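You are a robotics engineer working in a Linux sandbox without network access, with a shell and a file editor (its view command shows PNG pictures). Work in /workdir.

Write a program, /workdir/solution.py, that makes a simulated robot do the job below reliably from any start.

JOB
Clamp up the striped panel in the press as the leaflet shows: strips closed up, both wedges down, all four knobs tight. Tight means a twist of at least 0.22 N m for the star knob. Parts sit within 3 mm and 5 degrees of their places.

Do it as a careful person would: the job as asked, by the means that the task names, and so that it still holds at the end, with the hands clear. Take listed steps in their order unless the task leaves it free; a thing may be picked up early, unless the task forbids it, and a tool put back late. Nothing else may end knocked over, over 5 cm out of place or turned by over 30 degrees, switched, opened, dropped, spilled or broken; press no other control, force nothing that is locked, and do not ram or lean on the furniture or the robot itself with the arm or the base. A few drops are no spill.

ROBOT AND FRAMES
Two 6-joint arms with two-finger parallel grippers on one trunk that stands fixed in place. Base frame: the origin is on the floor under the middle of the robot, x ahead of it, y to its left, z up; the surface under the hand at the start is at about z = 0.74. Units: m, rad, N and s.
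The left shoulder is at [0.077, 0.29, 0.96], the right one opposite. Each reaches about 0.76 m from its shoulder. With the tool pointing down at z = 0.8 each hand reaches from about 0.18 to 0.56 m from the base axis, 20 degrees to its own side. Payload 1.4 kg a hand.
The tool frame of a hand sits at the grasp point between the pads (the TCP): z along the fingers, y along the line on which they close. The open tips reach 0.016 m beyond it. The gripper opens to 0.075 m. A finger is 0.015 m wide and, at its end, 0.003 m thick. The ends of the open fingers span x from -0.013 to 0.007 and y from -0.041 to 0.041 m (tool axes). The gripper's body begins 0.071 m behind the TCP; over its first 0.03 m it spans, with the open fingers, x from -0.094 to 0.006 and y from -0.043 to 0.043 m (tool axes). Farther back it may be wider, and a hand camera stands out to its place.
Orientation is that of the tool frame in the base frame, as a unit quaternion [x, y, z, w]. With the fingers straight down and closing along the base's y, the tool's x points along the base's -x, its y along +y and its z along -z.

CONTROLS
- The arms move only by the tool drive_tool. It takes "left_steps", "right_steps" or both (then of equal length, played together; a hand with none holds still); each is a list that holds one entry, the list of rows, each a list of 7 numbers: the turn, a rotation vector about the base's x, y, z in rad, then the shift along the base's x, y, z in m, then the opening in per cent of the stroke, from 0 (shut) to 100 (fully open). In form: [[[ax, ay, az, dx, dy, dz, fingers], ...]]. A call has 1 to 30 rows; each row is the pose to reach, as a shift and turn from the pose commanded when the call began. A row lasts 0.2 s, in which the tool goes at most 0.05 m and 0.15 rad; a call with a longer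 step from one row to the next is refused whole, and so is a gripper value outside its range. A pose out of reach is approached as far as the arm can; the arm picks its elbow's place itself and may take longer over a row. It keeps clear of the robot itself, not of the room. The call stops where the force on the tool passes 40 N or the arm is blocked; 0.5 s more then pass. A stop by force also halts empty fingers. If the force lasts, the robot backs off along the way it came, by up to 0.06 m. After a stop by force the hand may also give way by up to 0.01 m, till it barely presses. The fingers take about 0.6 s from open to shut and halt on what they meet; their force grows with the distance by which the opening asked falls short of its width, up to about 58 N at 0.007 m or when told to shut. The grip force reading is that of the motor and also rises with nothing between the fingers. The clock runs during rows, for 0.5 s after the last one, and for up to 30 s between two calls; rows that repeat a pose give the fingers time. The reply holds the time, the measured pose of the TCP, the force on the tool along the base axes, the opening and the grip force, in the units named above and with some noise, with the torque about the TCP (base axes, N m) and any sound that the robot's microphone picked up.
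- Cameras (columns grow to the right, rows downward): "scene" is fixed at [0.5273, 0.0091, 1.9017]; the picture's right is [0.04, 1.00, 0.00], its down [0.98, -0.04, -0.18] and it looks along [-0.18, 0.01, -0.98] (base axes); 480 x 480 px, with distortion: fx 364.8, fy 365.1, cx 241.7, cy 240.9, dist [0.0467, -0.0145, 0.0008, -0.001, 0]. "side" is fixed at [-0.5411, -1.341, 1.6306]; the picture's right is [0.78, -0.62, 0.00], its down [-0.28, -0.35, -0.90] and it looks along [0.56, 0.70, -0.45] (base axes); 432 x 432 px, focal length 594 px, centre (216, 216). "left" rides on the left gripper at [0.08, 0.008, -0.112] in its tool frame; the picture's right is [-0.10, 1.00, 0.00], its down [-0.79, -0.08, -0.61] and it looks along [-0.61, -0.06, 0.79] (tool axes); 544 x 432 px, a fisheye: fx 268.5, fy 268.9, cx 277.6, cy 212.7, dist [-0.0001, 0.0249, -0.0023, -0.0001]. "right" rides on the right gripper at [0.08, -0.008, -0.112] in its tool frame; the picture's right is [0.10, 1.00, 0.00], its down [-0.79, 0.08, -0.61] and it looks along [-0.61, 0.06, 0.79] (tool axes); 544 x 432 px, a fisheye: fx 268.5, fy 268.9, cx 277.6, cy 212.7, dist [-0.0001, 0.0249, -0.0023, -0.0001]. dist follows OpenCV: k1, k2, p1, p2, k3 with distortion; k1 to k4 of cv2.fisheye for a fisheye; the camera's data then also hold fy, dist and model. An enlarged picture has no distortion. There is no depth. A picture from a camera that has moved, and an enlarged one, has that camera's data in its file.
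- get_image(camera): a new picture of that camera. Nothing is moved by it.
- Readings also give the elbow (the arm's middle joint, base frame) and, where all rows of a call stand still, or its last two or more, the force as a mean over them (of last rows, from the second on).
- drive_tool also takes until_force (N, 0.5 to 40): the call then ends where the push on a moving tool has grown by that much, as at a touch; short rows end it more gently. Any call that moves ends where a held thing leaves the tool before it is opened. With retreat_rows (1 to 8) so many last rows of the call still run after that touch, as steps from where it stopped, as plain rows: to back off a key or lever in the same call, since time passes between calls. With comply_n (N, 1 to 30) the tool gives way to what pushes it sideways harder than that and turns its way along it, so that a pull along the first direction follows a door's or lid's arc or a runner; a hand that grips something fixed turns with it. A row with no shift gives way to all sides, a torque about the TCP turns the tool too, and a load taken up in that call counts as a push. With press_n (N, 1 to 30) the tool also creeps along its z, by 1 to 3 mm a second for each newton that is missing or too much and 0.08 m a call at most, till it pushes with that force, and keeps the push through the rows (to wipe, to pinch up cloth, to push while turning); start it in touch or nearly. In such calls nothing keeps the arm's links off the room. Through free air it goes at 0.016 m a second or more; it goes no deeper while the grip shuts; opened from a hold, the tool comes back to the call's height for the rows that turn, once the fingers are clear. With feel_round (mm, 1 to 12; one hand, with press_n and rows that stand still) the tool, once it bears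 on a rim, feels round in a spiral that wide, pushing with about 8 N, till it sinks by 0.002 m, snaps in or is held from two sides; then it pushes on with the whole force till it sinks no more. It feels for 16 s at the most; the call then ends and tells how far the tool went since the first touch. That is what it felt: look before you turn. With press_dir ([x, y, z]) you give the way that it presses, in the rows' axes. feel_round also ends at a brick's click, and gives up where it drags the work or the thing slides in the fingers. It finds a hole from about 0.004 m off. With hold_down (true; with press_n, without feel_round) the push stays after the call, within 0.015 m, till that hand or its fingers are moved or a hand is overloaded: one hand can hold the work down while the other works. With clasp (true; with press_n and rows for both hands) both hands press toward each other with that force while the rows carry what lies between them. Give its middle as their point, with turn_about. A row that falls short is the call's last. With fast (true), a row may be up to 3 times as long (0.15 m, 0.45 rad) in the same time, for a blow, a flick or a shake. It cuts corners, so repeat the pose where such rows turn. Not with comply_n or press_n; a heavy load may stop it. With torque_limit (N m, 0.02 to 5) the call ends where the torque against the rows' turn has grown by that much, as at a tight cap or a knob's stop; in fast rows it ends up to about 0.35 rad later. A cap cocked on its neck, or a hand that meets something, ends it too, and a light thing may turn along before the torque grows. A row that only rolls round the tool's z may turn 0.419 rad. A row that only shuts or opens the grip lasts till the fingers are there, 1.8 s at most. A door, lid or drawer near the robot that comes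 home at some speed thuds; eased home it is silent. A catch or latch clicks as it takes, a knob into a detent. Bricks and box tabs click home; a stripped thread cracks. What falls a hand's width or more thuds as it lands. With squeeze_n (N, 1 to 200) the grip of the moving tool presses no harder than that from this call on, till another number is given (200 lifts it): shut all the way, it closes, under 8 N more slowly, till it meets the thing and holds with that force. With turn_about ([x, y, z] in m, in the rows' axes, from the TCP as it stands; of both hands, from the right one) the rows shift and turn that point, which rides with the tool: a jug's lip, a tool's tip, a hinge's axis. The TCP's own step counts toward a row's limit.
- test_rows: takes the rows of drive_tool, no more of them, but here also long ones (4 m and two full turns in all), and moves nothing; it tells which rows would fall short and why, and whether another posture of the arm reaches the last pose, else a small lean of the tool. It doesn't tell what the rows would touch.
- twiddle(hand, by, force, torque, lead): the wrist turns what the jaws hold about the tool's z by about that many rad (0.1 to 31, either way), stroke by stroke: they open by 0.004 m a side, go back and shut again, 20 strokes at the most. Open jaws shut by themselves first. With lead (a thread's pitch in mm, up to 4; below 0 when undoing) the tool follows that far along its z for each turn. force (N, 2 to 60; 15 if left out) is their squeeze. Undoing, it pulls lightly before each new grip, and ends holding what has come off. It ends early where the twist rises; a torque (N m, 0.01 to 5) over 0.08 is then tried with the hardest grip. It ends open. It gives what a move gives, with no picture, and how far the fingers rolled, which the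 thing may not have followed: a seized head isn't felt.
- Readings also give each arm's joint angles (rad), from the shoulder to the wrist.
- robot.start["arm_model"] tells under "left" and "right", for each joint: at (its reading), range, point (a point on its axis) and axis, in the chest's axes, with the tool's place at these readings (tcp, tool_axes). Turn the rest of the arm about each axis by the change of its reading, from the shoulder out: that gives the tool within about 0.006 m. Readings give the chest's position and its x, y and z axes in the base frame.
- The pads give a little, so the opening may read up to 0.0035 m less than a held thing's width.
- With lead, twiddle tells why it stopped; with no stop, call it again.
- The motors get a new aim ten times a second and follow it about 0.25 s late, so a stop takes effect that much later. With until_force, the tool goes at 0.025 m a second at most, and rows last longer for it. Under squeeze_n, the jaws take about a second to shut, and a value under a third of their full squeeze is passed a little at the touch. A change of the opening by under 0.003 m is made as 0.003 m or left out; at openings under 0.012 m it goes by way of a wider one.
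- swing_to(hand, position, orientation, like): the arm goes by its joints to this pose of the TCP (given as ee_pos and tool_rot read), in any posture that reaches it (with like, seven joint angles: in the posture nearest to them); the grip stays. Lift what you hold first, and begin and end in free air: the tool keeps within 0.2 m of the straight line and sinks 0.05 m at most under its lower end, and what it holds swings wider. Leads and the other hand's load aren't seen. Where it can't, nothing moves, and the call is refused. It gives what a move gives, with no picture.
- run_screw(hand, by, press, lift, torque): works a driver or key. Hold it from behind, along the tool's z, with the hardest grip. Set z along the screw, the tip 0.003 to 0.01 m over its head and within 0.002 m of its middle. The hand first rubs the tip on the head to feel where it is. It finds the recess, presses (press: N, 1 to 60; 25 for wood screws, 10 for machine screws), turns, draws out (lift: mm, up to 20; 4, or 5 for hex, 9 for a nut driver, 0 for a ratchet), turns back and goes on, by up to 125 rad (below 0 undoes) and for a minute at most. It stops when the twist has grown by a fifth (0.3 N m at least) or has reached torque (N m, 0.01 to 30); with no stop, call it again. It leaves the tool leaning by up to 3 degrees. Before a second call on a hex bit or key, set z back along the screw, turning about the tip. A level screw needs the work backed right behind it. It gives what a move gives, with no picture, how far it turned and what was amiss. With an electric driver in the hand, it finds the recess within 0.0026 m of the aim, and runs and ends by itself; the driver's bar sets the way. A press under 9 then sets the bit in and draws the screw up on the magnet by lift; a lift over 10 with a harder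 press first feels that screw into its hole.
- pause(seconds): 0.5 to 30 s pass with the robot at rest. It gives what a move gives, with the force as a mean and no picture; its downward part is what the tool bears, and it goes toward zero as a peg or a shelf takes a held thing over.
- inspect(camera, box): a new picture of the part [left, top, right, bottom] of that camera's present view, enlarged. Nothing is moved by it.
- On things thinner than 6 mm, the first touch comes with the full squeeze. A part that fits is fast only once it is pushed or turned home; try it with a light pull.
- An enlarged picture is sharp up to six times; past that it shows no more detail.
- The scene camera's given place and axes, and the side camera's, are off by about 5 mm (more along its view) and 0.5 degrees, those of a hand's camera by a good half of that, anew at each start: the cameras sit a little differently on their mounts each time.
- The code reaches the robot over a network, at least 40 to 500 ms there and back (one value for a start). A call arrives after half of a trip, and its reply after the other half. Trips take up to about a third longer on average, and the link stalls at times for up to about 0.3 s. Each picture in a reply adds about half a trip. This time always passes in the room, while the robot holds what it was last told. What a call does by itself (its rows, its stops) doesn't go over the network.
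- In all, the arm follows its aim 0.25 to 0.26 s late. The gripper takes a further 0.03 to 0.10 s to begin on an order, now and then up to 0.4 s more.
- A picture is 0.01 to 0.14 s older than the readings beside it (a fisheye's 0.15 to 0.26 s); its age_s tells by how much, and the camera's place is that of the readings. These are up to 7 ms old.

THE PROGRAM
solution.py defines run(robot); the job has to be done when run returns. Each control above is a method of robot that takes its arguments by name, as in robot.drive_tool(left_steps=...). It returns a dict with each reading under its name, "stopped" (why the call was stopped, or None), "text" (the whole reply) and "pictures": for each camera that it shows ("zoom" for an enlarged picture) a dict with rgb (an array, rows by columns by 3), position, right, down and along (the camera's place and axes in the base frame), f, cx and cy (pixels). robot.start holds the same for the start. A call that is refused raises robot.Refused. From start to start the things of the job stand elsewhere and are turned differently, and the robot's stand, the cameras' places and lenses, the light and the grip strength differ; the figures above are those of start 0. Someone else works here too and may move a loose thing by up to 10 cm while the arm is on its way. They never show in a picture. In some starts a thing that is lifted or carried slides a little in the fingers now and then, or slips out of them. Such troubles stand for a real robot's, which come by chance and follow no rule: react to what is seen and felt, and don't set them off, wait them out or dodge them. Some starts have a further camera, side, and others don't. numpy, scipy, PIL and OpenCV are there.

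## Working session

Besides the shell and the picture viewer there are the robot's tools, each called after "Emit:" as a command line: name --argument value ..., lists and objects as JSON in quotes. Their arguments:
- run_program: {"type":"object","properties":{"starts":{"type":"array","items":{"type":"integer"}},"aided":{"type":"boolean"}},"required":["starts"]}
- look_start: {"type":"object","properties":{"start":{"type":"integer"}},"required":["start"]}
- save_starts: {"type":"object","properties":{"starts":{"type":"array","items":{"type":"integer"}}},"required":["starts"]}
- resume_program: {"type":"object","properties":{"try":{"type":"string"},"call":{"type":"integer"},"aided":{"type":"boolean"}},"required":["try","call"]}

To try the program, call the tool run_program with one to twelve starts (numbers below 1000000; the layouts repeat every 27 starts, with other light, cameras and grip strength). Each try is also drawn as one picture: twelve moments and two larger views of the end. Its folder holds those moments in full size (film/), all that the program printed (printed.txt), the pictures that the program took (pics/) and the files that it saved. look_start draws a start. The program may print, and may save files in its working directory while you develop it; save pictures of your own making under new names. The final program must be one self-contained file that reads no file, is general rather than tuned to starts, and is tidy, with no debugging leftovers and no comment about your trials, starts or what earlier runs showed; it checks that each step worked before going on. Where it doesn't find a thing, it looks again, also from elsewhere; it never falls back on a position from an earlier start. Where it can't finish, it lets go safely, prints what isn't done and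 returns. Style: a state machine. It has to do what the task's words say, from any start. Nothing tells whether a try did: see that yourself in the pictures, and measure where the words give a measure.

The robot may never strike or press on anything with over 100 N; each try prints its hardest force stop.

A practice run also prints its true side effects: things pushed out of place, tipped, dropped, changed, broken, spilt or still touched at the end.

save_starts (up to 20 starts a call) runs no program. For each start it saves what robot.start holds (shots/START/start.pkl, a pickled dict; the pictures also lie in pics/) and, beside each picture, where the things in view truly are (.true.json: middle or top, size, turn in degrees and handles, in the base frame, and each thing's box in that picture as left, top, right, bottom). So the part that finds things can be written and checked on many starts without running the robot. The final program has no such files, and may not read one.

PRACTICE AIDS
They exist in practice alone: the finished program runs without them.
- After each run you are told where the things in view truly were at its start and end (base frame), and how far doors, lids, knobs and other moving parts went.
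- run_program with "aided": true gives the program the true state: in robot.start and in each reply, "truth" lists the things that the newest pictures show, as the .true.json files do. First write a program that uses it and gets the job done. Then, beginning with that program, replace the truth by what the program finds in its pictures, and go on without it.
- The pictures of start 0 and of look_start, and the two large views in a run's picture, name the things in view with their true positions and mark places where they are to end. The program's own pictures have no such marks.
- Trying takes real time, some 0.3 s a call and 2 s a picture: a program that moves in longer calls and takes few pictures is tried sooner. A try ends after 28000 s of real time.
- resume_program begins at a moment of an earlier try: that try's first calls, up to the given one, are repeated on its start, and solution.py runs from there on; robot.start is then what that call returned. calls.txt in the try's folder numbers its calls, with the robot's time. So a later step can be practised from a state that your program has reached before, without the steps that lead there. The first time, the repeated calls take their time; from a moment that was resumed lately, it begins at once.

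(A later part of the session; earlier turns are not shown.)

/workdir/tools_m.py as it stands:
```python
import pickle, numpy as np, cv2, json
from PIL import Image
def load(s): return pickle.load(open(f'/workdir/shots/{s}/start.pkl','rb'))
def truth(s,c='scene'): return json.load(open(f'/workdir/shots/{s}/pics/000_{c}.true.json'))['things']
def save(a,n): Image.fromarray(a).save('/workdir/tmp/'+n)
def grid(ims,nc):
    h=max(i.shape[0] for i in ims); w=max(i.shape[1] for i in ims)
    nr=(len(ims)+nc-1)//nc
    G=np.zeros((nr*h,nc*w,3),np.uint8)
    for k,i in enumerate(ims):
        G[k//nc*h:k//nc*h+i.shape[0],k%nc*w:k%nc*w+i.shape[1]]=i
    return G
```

```bash
cd /workdir; cat src/e_survey.py
```

```text
# ---------------------------------------------------------------- surveying the bench

WEIGHT = {"wide ash": 1.0, "narrow ash": 0.65, "wide walnut": 0.8, "narrow walnut": 0.6, "bar": 1.0, "wedge": 0.2, "knob": 0.2}
COUNT = {"wide ash": 2, "narrow ash": 2, "wide walnut": 1, "narrow walnut": 2, "bar": 2, "wedge": 2, "knob": 4}
CELL = 0.002
# Each wood against the mat, in logarithms: its brightness, its red over green and its green over blue.
WOODS = {"ash": (0.84, 0.22, 0.06), "walnut": (0.03, 0.40, 0.04), "bar": (0.53, 0.36, 0.25)}


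class Thing:
    def __init__(self, kind, pose, shape=None):
        self.kind, self.pose, self.shape, self.weight = kind, pose, shape or SHAPES[kind], WEIGHT.get(kind, 0)
        self.doubt = lying(0.001, 0.0003 / self.shape.radius + 0.003) if self.weight else FIXED

    @property
    def middle(self):
        return self.pose(self.shape.middle)

    def gap(self, shape, pose, beyond):
        """How near another shape at that pose comes to this thing."""
        return gap_between(self.shape, shape, self.pose.inv @ pose, beyond)


def sweep(view, camera, shape, middle, reach, yaws):
    """The level pose near the middle at which the shape's edges best meet those in the picture."""
    shifts = np.array([[x, y, 0] for x in np.arange(-reach[0], reach[0], 0.005) for y in np.arange(-reach[1], reach[1], 0.005)])
    best = (-1, None)
    for yaw in yaws:
        pose = Pose.flat(*middle, BENCH, yaw)
        eye = pose.inv(camera.p)
        P, T = shape.edges(eye)
        keep = np.flatnonzero(~shape.hides(P, eye))
        keep = keep[::len(keep) // 150 + 1]
        C = camera.inv(pose(P[keep]))
        tangent = np.einsum("nij,nj->ni", view.gradient(C), T[keep] @ pose.R.T @ camera.R)
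        facing = np.round(np.arctan2(tangent[:, 0], -tangent[:, 1]) * 8 / np.pi).astype(int) % 8
        uv = np.round(view.pixels(C + (shifts @ camera.R)[:, None])).astype(int).clip(0, view.size - 1)
        score = np.exp(-view.edge_maps[facing, uv[..., 1], uv[..., 0]] ** 2 / 3).mean(1)
        best = max(best, (score.max(), pose.shifted(shifts[score.argmax()])), key=lambda e: e[0])
    return best[1]


def blur(image, sigma):
    return cv2.GaussianBlur(np.float32(image), (0, 0), sigma)


class Plan:
    """The scene camera's pictures, redrawn from straight above at one height and sorted by colour against the mat."""

    def __init__(self, views, camera, corner, height):
        self.camera, self.corner, self.level = camera, corner, BENCH + height
        rows, columns = np.mgrid[:750, :1220]
        C = camera.inv(self.place(rows / 2 - 0.25, columns / 2 - 0.25))
        image = np.zeros(C.shape, np.float32)
        for view in views:
            uv, shown = np.float32(view.pixels(C)), view.shows(C, 1)
            image[shown] = cv2.remap(view.rgb, uv[..., 0], uv[..., 1], cv2.INTER_LINEAR)[shown]
        self.fine = np.log(image[..., :2].mean(-1) + 20)
        image = np.log(cv2.resize(image, None, fx=0.5, fy=0.5, interpolation=cv2.INTER_AREA) + 6)
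        red = image[..., 0] - image[..., 1]
        mat = np.abs(red - np.percentile(red, 25)) < 0.12
        for _ in range(2):
            usual = blur(image * mat[..., None], 20) / (blur(mat, 20)[..., None] + 1e-9)
            self.colour = np.where(blur(mat, 20)[..., None] > 1e-4, image - usual, 1)
            red = self.colour[..., 0] - self.colour[..., 1]
            mat &= (np.abs(red) < 0.1) & (np.abs(self.colour[..., 1]) < 0.35)
        bright = self.colour[..., 1]
        foreign = np.maximum(np.clip((red - 0.09) / 0.12, 0, 1), np.clip((bright - 0.35) / 0.15, 0, 1))
        traits = np.stack([bright, red, self.colour[..., 1] - self.colour[..., 2]], -1)
        likeness = np.array([1 / (1 + (((traits - wood) / [0.15, 0.1, 0.06]) ** 2).sum(-1)) ** 3 for wood in WOODS.values()])
        self.tones = dict(zip(WOODS, foreign * likeness / likeness.sum(0)), any=foreign)
        self.tones["wedge"] = foreign - self.tones["walnut"]
        self.tones["knob"] = np.maximum(foreign, np.clip(-bright / 0.3, 0, 1))
        _, labels, stats, _ = cv2.connectedComponentsWithStats(cv2.erode(np.uint8(mat), np.ones((3, 3))))
        large = np.flatnonzero(stats[1:, cv2.CC_STAT_AREA] > 3000) + 1
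        outline = cv2.boxPoints(cv2.minAreaRect(np.argwhere(np.isin(labels, large))[:, ::-1].astype(np.int32)))
        self.mat = cv2.fillConvexPoly(np.zeros(mat.shape, np.uint8), np.int32(np.round(outline)), 1) > 0
        self.known = np.zeros(mat.shape, bool)

    def place(self, row, column):
        return np.stack(np.broadcast_arrays(self.corner[0] + row * CELL, self.corner[1] + column * CELL, self.level), -1)

    def shadow(self, shape, pose, grow=0):
        """The cells that a shape covers, as the camera sees it."""
        mask = np.zeros(self.mat.shape, np.uint8)
        for piece in shape.pieces:
            ray = pose(piece) - self.camera.p
            cells = ((self.camera.p + ray * (self.level - self.camera.p[2]) / ray[:, 2:])[:, :2] - self.corner) / CELL
            cv2.fillConvexPoly(mask, cv2.convexHull(np.int32(np.round(cells[:, ::-1] * 16))), 1, shift=4)
        return cv2.dilate(mask, cv2.getStructuringElement(cv2.MORPH_ELLIPSE, (2 * grow + 1,) * 2)) > 0

    def contrast(self, tone):
        """Positive on that tone, negative off it, and zero off the mat or under what is already known."""
        area = 0.4 * self.mat + 0.6 * cv2.dilate(np.uint8(self.mat), np.ones((19, 19)))
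        return np.float32((2 * self.tones[tone] - 1) * area * ~self.known)

    def fills(self, thing):
        """How well the thing's shadow stands out from the mat, with bare mat all round."""
        inner, outer = (self.shadow(thing.shape, thing.pose, grow) for grow in (0, 3))
        own = self.contrast(thing.kind.split()[-1])
        filled, around = np.maximum(own, self.contrast("any"))[inner], np.minimum(own, self.contrast("any"))[outer & ~inner]
        return (filled.sum() / (len(filled) + 1) - around.sum() / (len(around) + 1)) / 2

    def rods(self, tone, length):
        """Poses at which a rod of that length and tone seems to lie."""
        contrast, n = self.contrast(tone), int(length / CELL) - 2 | 1
        best, yaws = np.full(contrast.shape, -1, np.float32), np.zeros(contrast.shape)
        for yaw in np.arange(0, 180, 2):
            turn = cv2.getRotationMatrix2D((305, 187), -float(yaw), 1) + [[0, 0, 55], [0, 0, 173]]
            turned = cv2.warpAffine(contrast, turn, (720, 720))
            body, ends = cv2.blur(turned, (11, n)), cv2.blur(turned, (9, 5))
            sides = cv2.blur(turned, (3, n))
            score = (body - 0.15 * (np.roll(ends, n // 2 + 8, 0) + np.roll(ends, -n // 2 - 7, 0))
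                     - 0.1 * (np.roll(sides, 13, 1) + np.roll(sides, -13, 1)))
            score = cv2.warpAffine(cv2.blur(score, (5, 5)), turn, contrast.shape[::-1], flags=cv2.WARP_INVERSE_MAP | cv2.INTER_LINEAR)
            yaws[score > best] = np.radians(yaw)
            best = np.maximum(best, score)
        return [Pose.flat(*self.place(*at)[:2], BENCH, yaws[at]) for at in self.peaks(best, 0.4, 10)]

    def lumps(self, tone, radius):
        """Places at which a round lump of that size and tone seems to lie."""
        r = np.hypot(*np.mgrid[-20:21, -20:21]) * CELL
        inside, around = r < radius, (r > radius + 0.011) & (r < radius + 0.02)
        score = cv2.filter2D(self.contrast(tone), -1, inside / inside.sum() - 0.7 * around / around.sum())
        return [Pose.flat(*self.place(*at)[:2], BENCH) for at in self.peaks(score, 0.6, 5)]

    def rings(self):
        """Places of a bright ring with a dark eye, as on a knob."""
        r = np.hypot(*np.mgrid[-13:14, -13:14])
        eye, bright, dark = (cv2.filter2D(self.fine, -1, zone / zone.sum()) for zone in (r < 3.3, (r > 4.4) & (r < 6), (r > 8) & (r < 13)))
        score = np.minimum(bright - eye, bright - dark) * np.kron(self.contrast("any") != 0, np.ones((2, 2)))
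        places = [self.place(row / 2 - 0.25, column / 2 - 0.25) for row, column in self.peaks(score, 0.2, 8)]
        return [Pose.flat(*(place + 0.0035 * (self.camera.p - place))[:2], BENCH) for place in places]

    @staticmethod
    def peaks(score, least, most):
        cells = np.argwhere((score > least) & (score >= cv2.dilate(score, np.ones((11, 11)))))
        return sorted(map(tuple, cells), key=lambda at: -score[at])[:most]


class Survey:
    """Finds the things on the bench with the scene camera."""

    def __init__(self, robot):
        self.robot, self.camera, self.views = robot, None, []

    def photograph(self, press=None):
        """Take the whole picture and enlargements of the bench round the press, which is found first if need be."""
        whole = View(self.robot.get_image(camera="scene")["pictures"]["scene"])
        self.views, camera = [whole], self.camera or whole.given
        pose = press.pose if press else sweep(whole, camera, SHAPES["press"], (0.5, 0), (0.2, 0.25), np.radians(np.arange(-15, 16, 3)))
        for x in (-0.26, 0.05):
            for y in (-0.64, -0.345, -0.05, 0.245):
                uv = whole.pixels(camera.inv(box(x, x + 0.31, y, y + 0.295, 0, 0.02) + pose.p))
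                low, high = np.clip(uv.min(0) - 2, 0, whole.size), np.clip(uv.max(0) + 2, 0, whole.size)
                if (high - low).min() > 20:
                    self.views.append(View(self.robot.inspect(camera="scene", box=[int(a) for a in (*low, *high)])["pictures"]["zoom"]))
        return pose

    def find_press(self):
        press = Item(SHAPES["press"], self.photograph(), lying(0.004, 0.02))
        match = Match(self.views, self.views[0].given, 0.012 * np.eye(6)[:, 2:3], [press]).search()
        if press.agree < 0.6:
            raise Trouble("the press is not in view")
        self.camera = match.camera
        return Thing("press", press.pose)

    def fit(self, kind, pose, spread, others):
        """The thing of that kind that fits best near the pose, and the share of its edges that is seen there."""
        item = Item(SHAPES[kind], pose, spread)
        near = [Item(other.shape, other.pose, measured=False) for other in others if other.gap(item.shape, pose, 0.1) < 0.1]
        Match(self.views, self.camera, FIXED, [item] + near).search(2, 240)
        return Thing(kind, item.pose), (item.agree + item.firm) / 2 * min(item.seen / 30, 1)

    def find_leaflet(self, press):
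        pose = sweep(self.views[0], self.camera, SHAPES["leaflet"], press.pose((0.24, 0, 0))[:2], (0.12, 0.28), np.radians(np.arange(-30, 31, 2)))
        item = Item(SHAPES["leaflet"], pose, lying(0.004, 0.02))
        Match(self.views[:1], self.camera, FIXED, [item]).search()
        return [Thing("leaflet", item.pose)] if item.agree > 0.5 else []

    def find_loose(self, press, placed):
        """The leaflet, the parts that are not yet in the press, and whatever else stands on the mat."""
        found = self.find_leaflet(press)
        plan = Plan(self.views, self.camera, press.pose.p[:2] - [0.27, 0.66], 0.018)
        for thing in [press] + placed + found:
            plan.known |= plan.shadow(thing.shape, thing.pose, 2)

        taken = np.zeros(plan.known.shape, bool)

        def choose(guesses, least):
            rated = []
            for kind, pose, spread in guesses:
                thing, agree = self.fit(kind, pose, spread, [press] + found)
                rated.append((agree + plan.fills(thing), thing))
                note("  guess", kind, thing.pose.p[:2] * 1e3, round(np.degrees(thing.pose.yaw)), round(agree, 2), round(plan.fills(thing), 2))  #D
            for quality, thing in sorted(rated, key=lambda e: -e[0]):
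                wanted = sum(other.kind == thing.kind for other in found + placed) < COUNT[thing.kind]
                if quality > least and wanted and taken[plan.shadow(thing.shape, thing.pose)].mean() < 0.4:
                    found.append(thing)
                    thing.quality = quality  #D
                    taken[plan.shadow(thing.shape, thing.pose)] = True
                    plan.known |= plan.shadow(thing.shape, thing.pose, 1)

        choose([(kind, pose, lying(0.004, 0.015)) for wood in WOODS for pose in plan.rods(wood, 0.272 if wood == "bar" else 0.24)
                for kind in COUNT if kind.endswith(wood)], 1.0)
        choose([("knob", pose, lying(0.0015, 0.3)) for pose in plan.rings()], 1.0)
        choose([("wedge", pose.shifted(0.015 * (self.camera.p - pose.p) * [1, 1, 0]) @ Pose.flat(0, 0, 0, k * np.pi / 4), lying(0.003, 0.2))
                for pose in plan.lumps("wedge", 0.014) for k in range(8)], 1.0)
        self.plan = plan  #D
        return found
```

```bash
cd /workdir; cat src/f_cell.py
```

```text
# ---------------------------------------------------------------- picking and carrying

PAD = np.array([0, 0, 0.008])
LEANS = (0.15, 0.3, 0.0, 0.45, -0.15, 0.6, 0.72, -0.3, 0.84, 0.93)
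LIKENESS = {"knob": 24, "wedge": 1, "wide ash": 1}
KNOB_WIDTH = 0.035
BENCH_AREA = np.array([[-0.22, -0.56], [0.44, 0.49]])


def pad_pose(point, heading, lean):
    """The tool's pose that puts the middle of the fingertips at the point."""
    R = tool_axes(heading, lean)
    return Pose(point - R @ PAD, R)


class Grip:
    """A way to hold an upright thing: the tool's poses in its frame, one for each turn that leaves the thing alike."""

    def __init__(self, kind, point, heading, lean, cost):
        turns = LIKENESS.get(kind, 2)
        self.tools = [Pose.flat(0, 0, 0, 2 * np.pi * k / turns) @ pad_pose(np.array(point), heading, lean) for k in range(turns)]
        self.lean, self.cost = lean, cost + 0.5 * LEANS.index(lean)
        self.width = KNOB_WIDTH if kind == "knob" else np.ptp(SHAPES[kind].corners @ self.tools[0].R[:, 1])


def all_grips(kind):
    if kind == "knob":
        holds = [((0, 0, 0.0145), 0, 0)]
    elif kind == "wedge":
        holds = [((0, 0, 0.042), k * np.pi / 2, 9 * (k % 2)) for k in range(4)]
    else:
        usual = SHAPES[kind].high[0] - 0.087
        holds = [((-(usual + more) * np.cos(heading), 0, 0.012), heading, cost)
                 for heading in (0, np.pi)[:3 - LIKENESS.get(kind, 2)] for more, cost in ((0, 0), (0.018, 1.5), (0.036, 4))]
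    return sorted((Grip(kind, point, heading, lean, cost) for point, heading, cost in holds for lean in LEANS), key=lambda g: g.cost)


GRIPS = {kind: all_grips(kind) for kind in WEIGHT}


class Hold:
    """A grip as a hand can apply it at one place: the tool's pose on the thing, and the one it comes in with."""

    def __init__(self, hand, grip, tool, taking, opening, cost):
        self.hand, self.grip, self.tool, self.taking, self.opening, self.cost = hand, grip, tool, taking, opening, cost


class Cell:
    """The bench with what is known to be on it, and the two hands that work there."""

    def __init__(self, robot):
        self.robot = robot
        self.hands = [Hand(robot, name) for name in SIDE]
        self.things, self.press = [], None

    def lying_about(self):
        return [thing for thing in self.things if all(thing is not hand.held for hand in self.hands)]

    # ---- looking through a hand

    def look(self, hand, doubts=None, zoom=None):
        """Match a picture from the hand to the things; correct their places, the grasp and the arm's errors."""
        time.sleep(0.25)
        views = [hand.picture()] + ([hand.picture(zoom)] if zoom else [])
        camera, spread = hand.camera_spread()
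        tool, doubts = hand.tool, doubts or {}
        items = {thing: Item(thing.shape, thing.pose, doubts.get(thing, thing.doubt)) for thing in self.lying_about()
                 if np.linalg.norm(thing.middle - camera.p) < 0.28 + thing.shape.radius}
        if hand.held:
            slip = doubts.get(hand.held, loose([0.002, 0.0005, 0.002], [0.02, 0.04, 0.012]))
            pose = tool @ hand.grasp
            slip = np.block([[tool.R, skew(tool(PAD) - pose.p) @ tool.R], [np.zeros((3, 3)), tool.R]]) @ slip
            items[hand.held] = Item(hand.held.shape, pose, slip, rides=True)
        fingers = Item(hand_shape(hand.width), tool, rides=True, measured=False)
        match = Match(views, camera, spread, [*items.values(), fingers]).search()
        note("look", hand.name, "agree", match.agree, "cam", camera.twist_to(match.camera) * 1e3, [(t.kind, round(i.seen), round(float(i.agree), 2)) for t, i in items.items() if i.seen > 10])  #D
        DEV.show(match)  #D
        if match.agree > 0.55:
            hand.learn(match)
            for thing, item in items.items():
                if item.agree > 0.5 and item.rides:
                    note("  grasp change", hand.grasp.twist_to(tool.inv @ item.pose) * 1e3)  #D
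                    hand.grasp = tool.inv @ item.pose
                elif item.agree > 0.5:
                    thing.pose = item.pose
        else:
            raise Trouble(f"the {hand.name} camera does not show what was expected")
        return items

    # ---- keeping clear

    def clearance(self, tool, width, held=None, grasp=None, ignore=(), beyond=0.02):
        """The least gap from the hand, and from what it holds, to the bench and the things on it."""
        bodies = [(hand_shape(round(width, 3)), tool)] + ([(held.shape, tool @ grasp)] if held else [])
        things = [thing for thing in self.lying_about() if thing is not held and thing not in ignore]
        gaps = [thing.gap(shape, pose, beyond) for shape, pose in bodies for thing in things]
        return min([beyond] + gaps + [pose(shape.corners)[:, 2].min() - BENCH for shape, pose in bodies])

    def raised(self, hand, pose, height):
        """The pose lifted by the height, and drawn toward the shoulder if the arm needs that."""
        inward = unit((shoulder(hand.side) - pose.p) * [1, 1, 0])
        for back in (0, 0.1, 0.3, 0.6, 1.0):
            above = pose.shifted(height * (Z + back * inward))
            if hand.solve(above, -0.02) is not None:
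                return above
        return None

    def route(self, hand, goal):
        """Joint angles up, across and down to the goal, as low as is safe."""
        start = hand.tool

        def gap(q):
            width = hand.width if hand.held else hand.opening
            return min(self.clearance(hand.tool_at(q), width, hand.held, hand.grasp),
                       hand.trunk_gap(q, hand.held, hand.grasp))

        needed = min(0.012, 0.7 * gap(hand.solve(goal, -0.04)))
        for height in (0, 0.03, 0.06, 0.09, 0.12, 0.16, 0.2):
            level = min(start.p[2], goal.p[2]) + height
            over_start = self.raised(hand, start, max(level - start.p[2], 0))
            over_goal = self.raised(hand, goal, max(level - goal.p[2], 0.012))
            if over_start is None or over_goal is None:
                continue
            up, down = hand.line(start, [over_start], 0.025), hand.line(over_goal, [goal], 0.012)
            if up is None or down is None:
                continue
            a, b = up[-1], hand.solve(over_goal, -0.04)
            n = int(max(np.abs(b - a).max() / 0.11, np.linalg.norm(over_goal.p - over_start.p) / 0.03)) + 1
            across = [a + (b - a) * k / (2 * n) for k in range(2 * n + 1)]
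            if all(gap(q) >= needed for q in across) and all(gap(q) > 0.001 for q in up[1:] + down):
                return up + across[2::2] + down
        raise Trouble(f"no clear way for the {hand.name} arm")

    def travel(self, hand, goal):
        for other in self.hands:
            if other is not hand:
                self.retire(other)
        if hand.solve(goal, -0.04) is None:
            raise Trouble(f"the {hand.name} arm cannot reach")
        hand.follow(self.route(hand, goal))

    def retire(self, hand):
        """Lift the hand clear of everything and park it."""
        if not hand.parked:
            rise = BENCH + 0.17 - hand.tool.p[2]
            above = self.raised(hand, hand.tool, rise) if rise > 0 else None
            if above is not None:
                hand.move(above, step=0.03)
            hand.park()

    # ---- grasping

    def reaches(self, hand, tool):
        """Whether the hand can come straight down to this pose."""
        low = hand.solve(tool, 0.02)
        high = None if low is None else hand.solve(tool.shifted(0.035 * Z), 0.0)
        return high is not None and min(hand.trunk_gap(low), hand.trunk_gap(high)) > 0.004

    def find_hold(self, hand, thing, pose, grip, taking):
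        """The handiest way for the hand to take the thing at that pose with this grip, or to leave it there."""
        spares = ((0.016, 0.003), (0.011, 0.0025), (0.008, 0.0012)) if taking else ((0.007, 0.002),)
        for tilt in (0, 0.14, -0.14, 0.28, -0.28) if taking and thing.shape.radius > 0.1 else (0,):
            tilted = [tool.nudged(np.r_[0.014 * abs(tilt) * Z, tilt * np.cross(tool.R[:, 1], Z)], tool(PAD)) for tool in grip.tools]
            rooms = [joint_room(hand.solve(pose @ tool)) for tool in tilted]
            for k in np.argsort(rooms)[::-1]:
                tool = pose @ tilted[k]
                if rooms[k] > 0.02 and self.reaches(hand, tool):
                    for spare, margin in spares:
                        if all(self.clearance(tool.shifted(h * Z), grip.width + spare, ignore=[thing], beyond=0.004) > margin for h in (0, 0.02)):
                            cost = 40 * abs(tilt) + 12 * max(0.3 - rooms[k], 0) + 500 * (spares[0][0] - spare)
                            return Hold(hand, grip, grip.tools[k], tilted[k], grip.width + spare, cost)
        return None

    def plan(self, things, goal):
        """The next carry (thing, hold, place, hold there) toward the goal: straight to it, or to a spot for a new grip."""
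        kind = things[0].kind
        ends = [end for hand in self.hands for grip in GRIPS[kind] if (end := self.find_hold(hand, things[0], goal, grip, False))]

        def best(thing, pose, ends):
            """The cheapest (cost, hold, end) that takes the thing at the pose with the hand and grip of one of the ends."""
            found = (np.inf, None, None)
            for end in sorted(ends, key=lambda end: end.cost + end.grip.cost):
                if end.cost + end.grip.cost < found[0] and (hold := self.find_hold(end.hand, thing, pose, end.grip, True)):
                    found = min(found, (end.cost + end.grip.cost + hold.cost, hold, end), key=lambda e: e[0])
            return found

        (cost, hold, end), thing = min(((best(thing, thing.pose, ends), thing) for thing in things), key=lambda e: e[0][0])
        if hold:
            return thing, hold, goal, end
        options = []
        for thing in things:
            holds = [hold for hand in self.hands for grip in GRIPS[kind] if (hold := self.find_hold(hand, thing, thing.pose, grip, True))]
            holds.sort(key=lambda hold: hold.cost + hold.grip.cost)
            found = 0
            for spot in self.free_spots(thing) if holds else ():
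                first = next(((hold, end) for hold in holds[:12] if (end := self.find_hold(hold.hand, thing, spot, hold.grip, False))), None)
                onward = best(thing, spot, ends)[0] if first else np.inf
                if onward < np.inf:
                    hold, end = first
                    cost = hold.cost + hold.grip.cost + end.cost + 2 * onward + 10 * np.linalg.norm(spot.p - thing.pose.p)
                    options.append((cost, len(options), thing, hold, spot, end))
                    if (found := found + 1) == 8:
                        break
        if not options:
            raise Trouble(f"no way to bring a {kind} to its place")
        return min(options)[2:]

    def free_spots(self, thing):
        """Places on the bench with room round them, the nearest first."""
        others = [other for other in self.lying_about() if other is not thing]
        origin = self.press.pose.p
        places = [np.array([x, y, BENCH]) for x in np.arange(0.27, 0.58, 0.05) for y in np.arange(-0.45, 0.46, 0.05)]
        for place in sorted(places, key=lambda place: np.linalg.norm(place - thing.pose.p) + 0.7 * np.linalg.norm(place - origin)):
            for yaw in np.arange(0, 2 * np.pi / LIKENESS.get(thing.kind, 2) - 0.01, np.pi / 4):
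                spot = Pose.flat(*place, yaw)
                corners = spot(thing.shape.corners)
                if (np.all((corners[:, :2] - origin[:2] > BENCH_AREA[0]) & (corners[:, :2] - origin[:2] < BENCH_AREA[1]))
                        and corners[:, 0].min() > 0.2 and all(other.gap(thing.shape, spot, 0.025) >= 0.025 for other in others)):
                    yield spot

    def pick(self, thing, hold):
        """Look at the thing from just above, take it, and see that it is held."""
        hand = hold.hand
        hand.opening = hold.opening
        self.travel(hand, (thing.pose @ hold.taking).shifted(0.035 * Z))
        seen = self.look(hand, {thing: lying(0.003, 0.002 / thing.shape.radius)})
        if seen[thing].agree < 0.5:
            raise Trouble(f"the {thing.kind} is not where it was")
        tool = thing.pose @ hold.taking
        hand.move(tool.shifted(0.018 * Z), tool)
        hand.set_opening(0)
        note("gripped", thing.kind, hand.width, hold.grip.width, "off", tool.inv(hand.tool.p) * 1e3)  #D
        if abs(hand.width - hold.grip.width + 0.002) > 0.005:
            raise Trouble(f"the fingers missed the {thing.kind}")
        grasp = hand.tool.inv @ thing.pose
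        hand.held, hand.grasp = thing, Pose(grasp.p * [1, 0, 1] + hold.tool.inv.p * Y, hold.tool.inv.R)

    def release(self, hand, spare=0.010):
        hand.held.pose = hand.tool @ hand.grasp
        hand.held = None
        hand.set_opening(hand.width + spare)

    def fetch(self, things, goal):
        """Take one of the things so that it can go to the goal; gives the hand and the thing's pose there."""
        for _ in range(4):
            thing, hold, place, end = self.plan(things, goal)
            note("FETCH", thing.kind, hold.hand.name, "lean", hold.grip.lean, "cost", hold.cost, end.cost, thing.pose.p, "direct" if place is goal else (place.p, place.yaw))  #D
            self.pick(thing, hold)
            hand, there = hold.hand, place @ end.tool @ hold.tool.inv
            if place is goal:
                return hand, there
            self.travel(hand, there.shifted(0.012 * Z) @ hand.grasp.inv)
            self.look(hand)
            hand.move(there.shifted(-0.001 * Z) @ hand.grasp.inv, step=0.004, learn=0)
            self.release(hand)
            thing.pose = Pose.flat(*thing.pose.p[:2], BENCH, thing.pose.yaw)
            hand.move(hand.tool.shifted(0.035 * Z), step=0.012)
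            things = [thing]
        raise Trouble(f"the {things[0].kind} does not get to its place")
```

```bash
cd /workdir; cat src/h_job.py; cat dev.py; cat solution.py
```

```text
# ---------------------------------------------------------------- the job

# From the fence toward the robot: the kind, the width of its top and the ways it may lie (a wide ash has its groove at -y).
PANEL = [("wide ash", 0.036, [-1]), ("narrow walnut", 0.020, [-1, 1]), ("narrow ash", 0.026, [-1, 1]),
         ("wide walnut", 0.028, [-1, 1]), ("narrow ash", 0.026, [-1, 1]), ("narrow walnut", 0.020, [-1, 1]),
         ("wide ash", 0.036, [1])]
STRIP_X = FENCE_X - np.cumsum([width for _, width, _ in PANEL]) + [width / 2 for _, width, _ in PANEL]
PANEL_END_X = FENCE_X - sum(width for _, width, _ in PANEL)
THREAD_START, PITCH = 0.0772, 0.00125
CLOSE = [190, 90, 370, 270]
KNOB_GRIP, KNOB_OPEN, TURN_STEP = np.array([0, 0, 0.0155]), 0.052, 0.125


class Job(Cell):
    def __init__(self, robot):
        super().__init__(robot)
        self.placed = []

    def calibrate(self, hand):
        """Find the fingers in the camera's picture, then look at the press from three sides."""
        if not hand.find_fingers():
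            note("fingers not found")  #D
        for heading, lean, x, y in ((-0.5, 0.3, -0.03, 0.06), (0.3, 0.6, 0.0, 0.0), (-1.4, 0.45, -0.07, 0.05)):
            pose = pad_pose(self.press.pose((x, y * hand.side, 0.16)), heading * hand.side, lean)
            if hand.solve(pose) is not None:
                self.travel(hand, pose)
                self.look(hand)

    def spare(self, kind):
        return [thing for thing in self.things if thing.kind == kind and thing not in self.placed]

    def lay_strip(self, k):
        kind, width, ways = PANEL[k]
        x = min(STRIP_X[k] - (0.014 if k == 6 else 0.022), -0.04)
        hand, goal = self.fetch(self.spare(kind), self.press.pose @ Pose.flat(x, 0, RUNNER_TOP, ways[0] * np.pi / 2))
        strip = hand.held
        near = unit(((goal @ hand.grasp.inv).R[:, 0]) * [1, 1, 0])
        dipped = goal.nudged(np.r_[0.002 * Z, 0.07 * np.cross(Z, near)], goal.p + 0.068 * near)
        self.travel(hand, dipped.shifted(0.022 * Z - 0.004 * near) @ hand.grasp.inv)
        self.look(hand)
        poses = [dipped.shifted(-0.004 * near), dipped.shifted(0.0025 * near), goal.shifted(0.0025 * near)]
        hand.move(*[pose @ hand.grasp.inv for pose in poses], step=0.004, learn=0)
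        self.release(hand, 0.006)
        strip.pose = goal
        hand.move(hand.tool.shifted(0.04 * Z), step=0.012)
        self.look(hand, {strip: loose([0.002, 0.002, 0.002], [0.02, 0.02, 0.01])})
        note("laid off by", goal.twist_to(strip.pose) * 1e3)  #D
        self.placed.append(strip)

    def push_strip(self, k):
        strip, width = self.placed[k], PANEL[k][1]
        press = self.press.pose
        x = press.inv(strip.pose.p)[0]

        def behind(x, lean):
            return press @ pad_pose(np.array([x - width / 2 - 0.012, 0, RUNNER_TOP + 0.0135]), 0, lean)

        hand, lean = next((hand, lean) for lean in (0.35, 0.5, 0.62) for hand in sorted(self.hands, key=lambda h: h.parked)
                          if self.reaches(hand, behind(STRIP_X[k] + 0.01, lean)))
        hand.opening = 0.05
        self.travel(hand, behind(x - 0.008, lean).shifted(0.03 * Z))
        hand.move(behind(x - 0.008, lean))
        hand.move(behind(STRIP_X[k], lean), step=0.012, learn=0)
        goal = hand.solve(behind(STRIP_X[k], lean))
        hand.follow([goal] * 4, force=np.r_[8 * press.R[:, 0], 0, 0, 0], learn=0)
        hand.move(behind(STRIP_X[k] - 0.006, lean), learn=0)
        hand.move(behind(STRIP_X[k] - 0.006, lean).shifted(0.04 * Z), step=0.012)
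        goal = press @ Pose.flat(STRIP_X[k], 0, RUNNER_TOP, np.sign(wrap(strip.pose.yaw)) * np.pi / 2)
        strip.pose = goal
        self.look(hand, {strip: lying(0.003, 0.01)})
        note("pushed off by", goal.twist_to(strip.pose) * 1e3)  #D

    def set_wedge(self, side):
        press = self.press.pose
        goal = press @ Pose.flat(PANEL_END_X - 0.0135, side * SLOT_Y, 0.016)
        hand, goal = self.fetch(self.spare("wedge"), goal)
        wedge = hand.held
        self.travel(hand, goal @ Pose((-0.0025, 0, 0.046)) @ hand.grasp.inv)
        self.look(hand, zoom=CLOSE)
        hand.move(*[goal @ Pose(p) @ hand.grasp.inv for p in ((-0.0025, 0, 0.028), (-0.0005, 0, 0.008), (0, 0, 0))], step=0.004, learn=0)
        self.release(hand, 0.008)
        hand.move(hand.tool.shifted(0.03 * Z), step=0.012)
        self.look(hand, {wedge: loose([0.002, 0.002, 0.003], [0.02, 0.02, 0.02])}, zoom=CLOSE)
        note("wedge off by", goal.twist_to(wedge.pose) * 1e3)  #D
        self.placed.append(wedge)

    def drive_wedge(self, wedge, newtons):
        force = np.r_[-newtons * Z, 0, 0, 0]
        top = wedge.pose((0.001, 0, 0.045))
        poses = [Pose(top, tool_axes(heading, lean)) @ Pose((0, 0, -0.0155)) for lean in (0.05, 0.2, -0.1, 0.35) for heading in (0, -0.4, 0.4)]
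        hand, tool = next((hand, tool) for tool in poses for hand in sorted(self.hands, key=lambda h: h.parked)
                          if self.reaches(hand, tool) and hand.can_push(tool, force))
        hand.opening = 0.013
        self.travel(hand, tool.shifted(0.015 * Z))
        hand.move(tool, step=0.004, learn=0)
        hand.follow([hand.solve(tool)] * 10, force=force, learn=0)
        hand.follow([hand.q] * 3, learn=0)
        sunk = np.clip(tool.p[2] - hand.tool.p[2], 0, wedge.pose.p[2] - BENCH - 0.014)
        hand.opening = 0.05
        hand.move(tool.shifted(0.03 * Z), step=0.012)
        before = wedge.pose
        wedge.pose = wedge.pose.shifted(sunk * (0.156 * X - Z))
        seen = self.look(hand, {wedge: loose([0.001, 0.001, 0.002], [0.02, 0.02, 0.02])}, zoom=CLOSE)
        note("wedge driven", newtons, sunk, seen[wedge].agree, before.twist_to(wedge.pose) * 1e3, self.press.pose.inv(wedge.pose.p) * 1e3)  #D

    def slip_over_studs(self, hand, on_top, holes):
        """Lower the held thing's holes over the studs; if it stays on top, lift it and try a little to one side."""
        self.travel(hand, on_top.shifted(0.012 * Z) @ hand.grasp.inv)
        drift = np.zeros(3)
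        for attempt in range(24):
            self.look(hand, zoom=CLOSE)
            wanted = on_top.shifted(min(attempt // 2, 5) * 0.0002 * RANDOM.normal(size=3) * [1, 1, 0])
            aim = wanted.shifted(-drift)
            hand.move(*[aim.shifted(h * Z) @ hand.grasp.inv for h in (0.004, -0.009)], step=0.003, learn=0)
            drift += 0.35 * ((hand.tool @ hand.grasp).p - wanted.p) * [1, 1, 0]
            note("  sunk", ((on_top(holes) - (hand.tool @ hand.grasp)(holes)) * 1e3).ravel(), hand.force)  #D
            if (on_top(holes) - (hand.tool @ hand.grasp)(holes))[:, 2].min() > 0.0035:
                self.look(hand, zoom=CLOSE)
                note("  seen", ((on_top(holes) - (hand.tool @ hand.grasp)(holes)) * 1e3).ravel())  #D
                if (on_top(holes) - (hand.tool @ hand.grasp)(holes))[:, 2].min() > 0.004:
                    return
            hand.move(aim.shifted(0.012 * Z) @ hand.grasp.inv, step=0.004, learn=0)
        raise Trouble(f"the {hand.held.kind} does not go over the stud")

    def set_bar(self, side):
        hand, goal = self.fetch(self.spare("bar"), self.press.pose @ Pose.flat(0, side * STUD_Y, PANEL_TOP))
        bar = hand.held
        self.slip_over_studs(hand, goal.shifted((STUD_TOP - PANEL_TOP) * Z), np.outer([-1, 1], STUD_X * X))
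        hand.move(goal.shifted(-0.001 * Z) @ hand.grasp.inv, step=0.004, learn=0)
        self.release(hand, 0.008)
        bar.pose = goal
        hand.move(hand.tool.shifted(0.04 * Z), step=0.012)
        self.look(hand, {bar: loose([0.001, 0.001, 0.003], [0.02, 0.02, 0.005])})
        note("bar off by", goal.twist_to(bar.pose) * 1e3)  #D
        self.placed.append(bar)

    def start_knob(self, stud):
        hand, goal = self.fetch(self.spare("knob"), self.press.pose @ Pose(stud + THREAD_START * Z))
        knob = hand.held
        self.slip_over_studs(hand, goal.shifted((STUD_TOP - THREAD_START) * Z), np.zeros((1, 3)))
        hand.follow([hand.q], learn=0)
        self.release(hand, 0.012)
        knob.pose = Pose.flat(*goal.p, knob.pose.yaw)
        hand.move(self.raised(hand, hand.tool, 0.03), step=0.012)
        self.measure_knob(hand, knob)
        self.placed.append(knob)
        return knob

    def measure_knob(self, hand, knob, spread=0.002):
        seen = self.look(hand, {knob: np.diag([0, 0, spread, 0, 0, 0.3])[:, [2, 5]]}, zoom=CLOSE)
        height = knob.pose.p[2] - BENCH - BAR_TOP
        note("knob height", height * 1e3, "yaw", np.degrees(knob.pose.yaw), seen[knob].agree)  #D
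        return height

    def arc(self, hand, tools, knob, drop=0.0):
        """Joint angles for each of the tool's poses round the knob; None where the hand does not fit."""
        for tool in tools:
            q = hand.solve(tool, 0.03)
            fits = (q is not None and hand.solve(tool.shifted(0.012 * Z)) is not None and hand.trunk_gap(q) > 0.008
                    and self.clearance(tool.shifted(-drop * Z), KNOB_OPEN, ignore=[knob], beyond=0.006) > 0.004)
            yield q if fits else None

    def widest_stroke(self, knob):
        """The hand, its lean and its longest clockwise run of headings round the knob."""
        point = knob.pose(KNOB_GRIP)
        options = []
        for hand in self.hands:
            headings = np.arctan2(*(point - shoulder(hand.side))[1::-1]) + np.arange(15, -16, -1) * TURN_STEP
            for lean in sorted(LEANS):
                fits = [q is not None for q in self.arc(hand, [pad_pose(point, h, lean) for h in headings], knob, point[2] - BENCH - BAR_TOP - KNOB_GRIP[2])]
                ends = np.flatnonzero(np.diff(np.r_[0, fits, 0])).reshape(-1, 2)
                options += [((b - a) * (1 - 0.4 * abs(lean)) * (1 - 0.1 * hand.parked), hand, lean, headings[a:b]) for a, b in ends if b - a > 2]
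        if not options:
            raise Trouble("no hand can turn a knob")
        note("STROKES", [(round(o[0], 1), o[1].name, o[2], len(o[3])) for o in sorted(options, key=lambda o: -o[0])[:5]])  #D
        return max(options, key=lambda option: option[0])[1:]

    def run_down(self, knob, height):
        """Turn the knob, stroke by stroke, until it is about that high over the bar."""
        hand, lean, headings = self.widest_stroke(knob)

        def path(headings):
            return [hand.solve(pad_pose(knob.pose(KNOB_GRIP), heading, lean), -0.04) for heading in headings]

        hand.opening = KNOB_OPEN
        self.travel(hand, pad_pose(knob.pose(KNOB_GRIP), headings[0], lean))
        while (left := (self.measure_knob(hand, knob) - height) / PITCH * 2 * np.pi) > 1.0:
            for _ in range(int(np.ceil(min(left, 12) / np.ptp(headings)))):
                run = headings[:int(max(left, 0) / TURN_STEP) + 2]
                hand.set_opening(0)
                hand.follow(path(run[1:]), force=np.r_[-2 * Z, 0, 0, 0], ramp=2, learn=0)
                knob.pose = knob.pose.nudged(np.r_[0, 0, PITCH / (2 * np.pi), 0, 0, 1] * (run[-1] - run[0]))
                left -= np.ptp(run)
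                hand.set_opening(KNOB_OPEN)
                hand.follow(path(run[::-1]))
        return hand, lean, headings
import sys,pickle,time,json; sys.path.insert(0,'/workdir')
from core import *
from tools_m import *
np.set_printoptions(precision=2,suppress=True,linewidth=190)
KIND={'wide ash strip':'wide ash','narrow ash strip':'narrow ash','wide walnut strip':'wide walnut','narrow walnut strip':'narrow walnut','oak clamping bar':'bar','press wedge':'wedge','star knob':'knob'}
def true_things(T):
    out=[]
    for t in T:
        k=KIND.get(t['name'])
        if k: out.append((k,Pose.flat(t['centre'][0],t['centre'][1],t['foot_top_z'][0],np.radians(t['yaw'])+(np.pi/2 if k=='bar' else np.pi/6 if k=='knob' else 0))))
    return out
def draw(m,k=0,scale=2,crop=None):
    v=m.views[k]; im=cv2.resize(v.rgb,None,fx=scale,fy=scale,interpolation=cv2.INTER_CUBIC)
    for item,view,P,T,w in m.groups:
        if view is v:
            for u,w_ in (v.pixels(item.local(P))+.5)*scale-.5:
                if 1<=u<im.shape[1]-1 and 0<=w_<im.shape[0]-1: im[max(int(w_+.5)-1,0):int(w_+.5)+1,int(u+.5)-1:int(u+.5)+1]=(0,255,255) if not item.rides else (255,0,255)
    return im
import os,traceback
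class Counted:
    def __init__(s,robot,n=0): s._r,s.n,s.start,s.Refused=robot,n,robot.start,robot.Refused; s.last=robot.start
    def __getattr__(s,k):
        f=getattr(s._r,k)
        def g(**kw):
            s.n+=1; r=f(**kw)
            if 'clock' in r: s.last=r
            extra=[l for l in r['text'].split('\n') if any(w in l.lower() for w in ('sound','click','thud','crack','heard','stopp','short'))]
            if extra or k in('twiddle',): note('CALL',s.n,k,extra if k!='twiddle' else r['text'][:300])
            return r
        return g
def checkpoint(job,name):
    r=job.robot; job.robot=None
    for h in job.hands: h.robot=None
    pickle.dump((job,r.n,DEV.n),open(f'ck_{name}.pkl','wb')); attach(job,r); note('CHECKPOINT',name,'call',r.n,'clock',r.last.get('clock'))
def attach(job,r):
    job.robot=r
    for h in job.hands: h.robot=r
def restore(robot,path):
    job,n,DEV.n=pickle.load(open('/workdir/runs/'+path,'rb')); attach(job,Counted(robot,n))
    for t in job.things: t.shape=SHAPES[t.kind]
    return job
def start_no(): return int(os.getcwd().split('start')[-1].split('_')[0])
def true_world(job):
    for h in job.hands: h.park()
    T=job.robot.get_image(camera='scene')['truth']; s=start_no()%27; pp=pickle.load(open('/workdir/tmp/presspos.pkl','rb'))[s]
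    job.press=Thing('press',Pose.flat(.415+.05*round((pp[0]-.415)/.05),-.07+.05*round((pp[1]+.07)/.05),BENCH))
    job.things=[job.press]+[Thing(k,p@Pose.flat(0,0,0,np.pi/2) if k=='wedge' else p) for k,p in true_things(T)]
def tell(job,h,kind='star knob',near=None):
    T=job.robot.get_image(camera=h.name)['truth']; near=h.tool.p if near is None else near
    t=min([t for t in T if t['name']==kind],key=lambda t:np.linalg.norm(np.subtract(t['centre'],near)),default=None)
    note('   TRUTH',t and {k:v for k,v in t.items() if k not in('name','size','box')})
import sys; sys.path.insert(0,'/workdir')
from dev import *
def run(robot):
    job=Job(Counted(robot)); true_world(job)
    for h in job.hands: job.calibrate(h)
    try:
        for k in range(7): job.lay_strip(k); job.push_strip(k)
        for s in (-1,1): job.set_wedge(s)
        for n in (14,20,27):
            for w in job.placed[-2:]:
                if n==14 or w.pose.p[2]-BENCH>.017: job.drive_wedge(w,n)
        for s in (-1,1): job.set_bar(s)
        checkpoint(job,'bars')
        for e in (1,-1):
            for s in (-1,1): job.start_knob(np.array([e*STUD_X,s*STUD_Y,0]))
        checkpoint(job,'knobs')
    except Trouble as e:
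        note('TROUBLE',e,job.robot.n); checkpoint(job,'trouble')
        for h in job.hands:
            if not h.parked: robot.get_image(camera=h.name)
        robot.get_image(camera='scene')
```

```bash
cd /workdir; cat tmp/f2.py; echo ------; cat tmp/s3.py; echo -----; cat tools_m.py; cat nt.sh; ls runs | tail -30; ls shots/0; ls tmp
```

```text
import sys,re; sys.path.insert(0,'/workdir')
from dev import *
class Fake:
    start=load(0); Refused=Exception
pp=pickle.load(open('/workdir/tmp/presspos.pkl','rb'))
def world(s):
    job=Job(Fake()); p=pp[s]; P=Pose.flat(.415+.05*round((p[0]-.415)/.05),-.07+.05*round((p[1]+.07)/.05),BENCH)
    job.press=Thing('press',P); T={}
    for cam in ('scene','side','left','right'):
        try: tt=truth(s,cam)
        except Exception as e: continue
        for t in tt: T[(t['name'],tuple(t.get('centre',[])))]=t
    job.things=[job.press]+[Thing(k,p@Pose.flat(0,0,0,np.pi/2) if k=='wedge' else p) for k,p in true_things(T.values())]
    return job
def steps(job):
    P=job.press.pose
    for k,(kind,w,ways) in enumerate(PANEL):
        yield kind,P@Pose.flat(min(STRIP_X[k]-(0.014 if k==6 else .022),-.04),0,RUNNER_TOP,ways[0]*np.pi/2),P@Pose.flat(STRIP_X[k],0,RUNNER_TOP,ways[0]*np.pi/2)
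    for s in (-1,1): g=P@Pose.flat(PANEL_END_X-.0135,s*SLOT_Y,.016); yield 'wedge',g,g
    for s in (-1,1): g=P@Pose.flat(0,s*STUD_Y,PANEL_TOP); yield 'bar',g,g
    for e in (1,-1):
        for s in (-1,1): g=P@Pose.flat(e*STUD_X,s*STUD_Y,THREAD_START); yield 'knob',g,g
if __name__=='__main__':
  for s in eval(sys.argv[1]):
    job=world(s); out=[]; t0=time.time()
    for kind,goal,final in steps(job):
        things=job.spare(kind); txt=''
        try:
            for n in range(4):
                t,hold,place,end=job.plan(things,goal)
                txt+=f"{hold.hand.name[0]}{hold.grip.lean:.1f}"[0]+f"{hold.grip.lean*10:.0f}"+(f"({hold.cost:.0f},{end.cost:.0f})" if max(hold.cost,end.cost)>3.5 else '')
                if place is goal: break
                t.pose=place; things=[t]; txt+='>'
        except Trouble as e: txt+='FAIL'; t=things[0]
        t.pose=final; job.placed.append(t); out.append(txt)
    print(s,' '.join(out[:7]),'|',' '.join(out[7:9]),'|',' '.join(out[9:11]),'|',' '.join(out[11:]),f'{time.time()-t0:.0f}s',flush=True)
------
import sys,glob; sys.path.insert(0,'/workdir')
from dev import *
import core,os
class Rep:
    def __init__(s,tiles): s.t=list(tiles); s.i=0
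    def get_image(s,camera): s.i=0; return {'pictures':{'scene':s.t[0]}}
    def inspect(s,camera,box): s.i+=1; return {'pictures':{'zoom':s.t[min(s.i,len(s.t)-1)]}}
def check(name,tiles,T,show=False):
    lines=[]; core.note=lambda *a:lines.append(' '.join(map(str,a)))
    t0=time.time(); S=Survey(Rep(tiles)); press=S.find_press(); F=S.find_loose(press,[])
    tt=[(k,p@Pose.flat(0,0,0,np.pi/2) if k=='wedge' else p) for k,p in true_things(T)]
    pp=press.pose.p; off=Pose.flat(.415+.05*round((pp[0]-.415)/.05),-.07+.05*round((pp[1]+.07)/.05),BENCH)@press.pose.inv
    out=[]; used=set()
    for t in F:
        if t.kind not in COUNT: continue
        p=off@t.pose; k,q=min(tt,key=lambda e:np.linalg.norm(e[1].p-p.p)); d=np.linalg.norm((q.p-p.p)[:2])*1e3
        dy=np.degrees(wrap(p.yaw-q.yaw,{'knob':np.pi/3,'wedge':2*np.pi}.get(k,np.pi))); used.add(id(q))
        out.append(f"{''.join(w[0] for w in t.kind.split())}{t.quality:.1f}"+('' if k==t.kind and d<4 and abs(dy)<(2 if t.shape.radius>.1 else 8) else f'[!{k} {d:.0f}mm {dy:.0f}]'))
    miss=[(k,p.p[:2]) for k,p in tt if id(p) not in used]
    print(name,' '.join(out),'MISS %s'%miss if miss else '',[t.kind for t in F if t.kind not in COUNT],f'{time.time()-t0:.0f}s',flush=True)
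    if show: print('\n'.join(lines))
    return S,F
if __name__=='__main__':
  for s in eval(sys.argv[1]):
    L=pickle.load(open(f'/workdir/runs/008_start{s}/log.pkl','rb')); check(s,L['tiles'],L['truth'],len(sys.argv)>2)
-----
import pickle, numpy as np, cv2, json
from PIL import Image
def load(s): return pickle.load(open(f'/workdir/shots/{s}/start.pkl','rb'))
def truth(s,c='scene'): return json.load(open(f'/workdir/shots/{s}/pics/000_{c}.true.json'))['things']
def save(a,n): Image.fromarray(a).save('/workdir/tmp/'+n)
def grid(ims,nc):
    h=max(i.shape[0] for i in ims); w=max(i.shape[1] for i in ims)
    nr=(len(ims)+nc-1)//nc
    G=np.zeros((nr*h,nc*w,3),np.uint8)
    for k,i in enumerate(ims):
        G[k//nc*h:k//nc*h+i.shape[0],k%nc*w:k%nc*w+i.shape[1]]=i
    return G
#!/bin/bash
grep -v "^  pic \|^move\|^look\|grasp change" /workdir/runs/$1*/notes.txt | cut -c1-${2:-170}
008_start18
008_start2
008_start23
008_start5
009_start2
010_start2
011_start2
012_start2
013_start2
014_start2
015_start2
016_start2
017_start2
018_start2
019_start2
020_start2
021_start2
022_start2
023_start2
024_start2
025_start2
026_start2
027_start2
028_start2
029_start0
029_start1
029_start3
029_start4
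029_start7
029_start8
pics
start.pkl
a.png
a1.py
a2.py
a3.py
a4.py
a5.py
a6.py
a7.py
a8.py
a9.py
all0.png
all1.png
all2.png
b.png
b1.py
b2.py
b3.py
b4.py
b5.py
b6.py
c1.py
c2.py
camsa.pkl
camsb.pkl
f.png
f1.py
f2.py
f2a.txt
f2b.txt
f3.py
f4.py
fit1.py
fit2.py
fit3.py
geo.pkl
geo2.pkl
k1.py
k2.py
k3.py
k4.py
k5.py
k6.py
k7.py
k8.py
k9.py
keep.npy
l2.png
l23.png
leaf.pkl
mounts.pkl
o.txt
o1
o2
p1.py
presspos.pkl
s0.png
s1.py
s2.py
s3.py
s4.py
s5.py
s6.py
s7.py
t1.py
v.jpg
v.png
views.pkl
world8.pkl
z.png
z2.png
```

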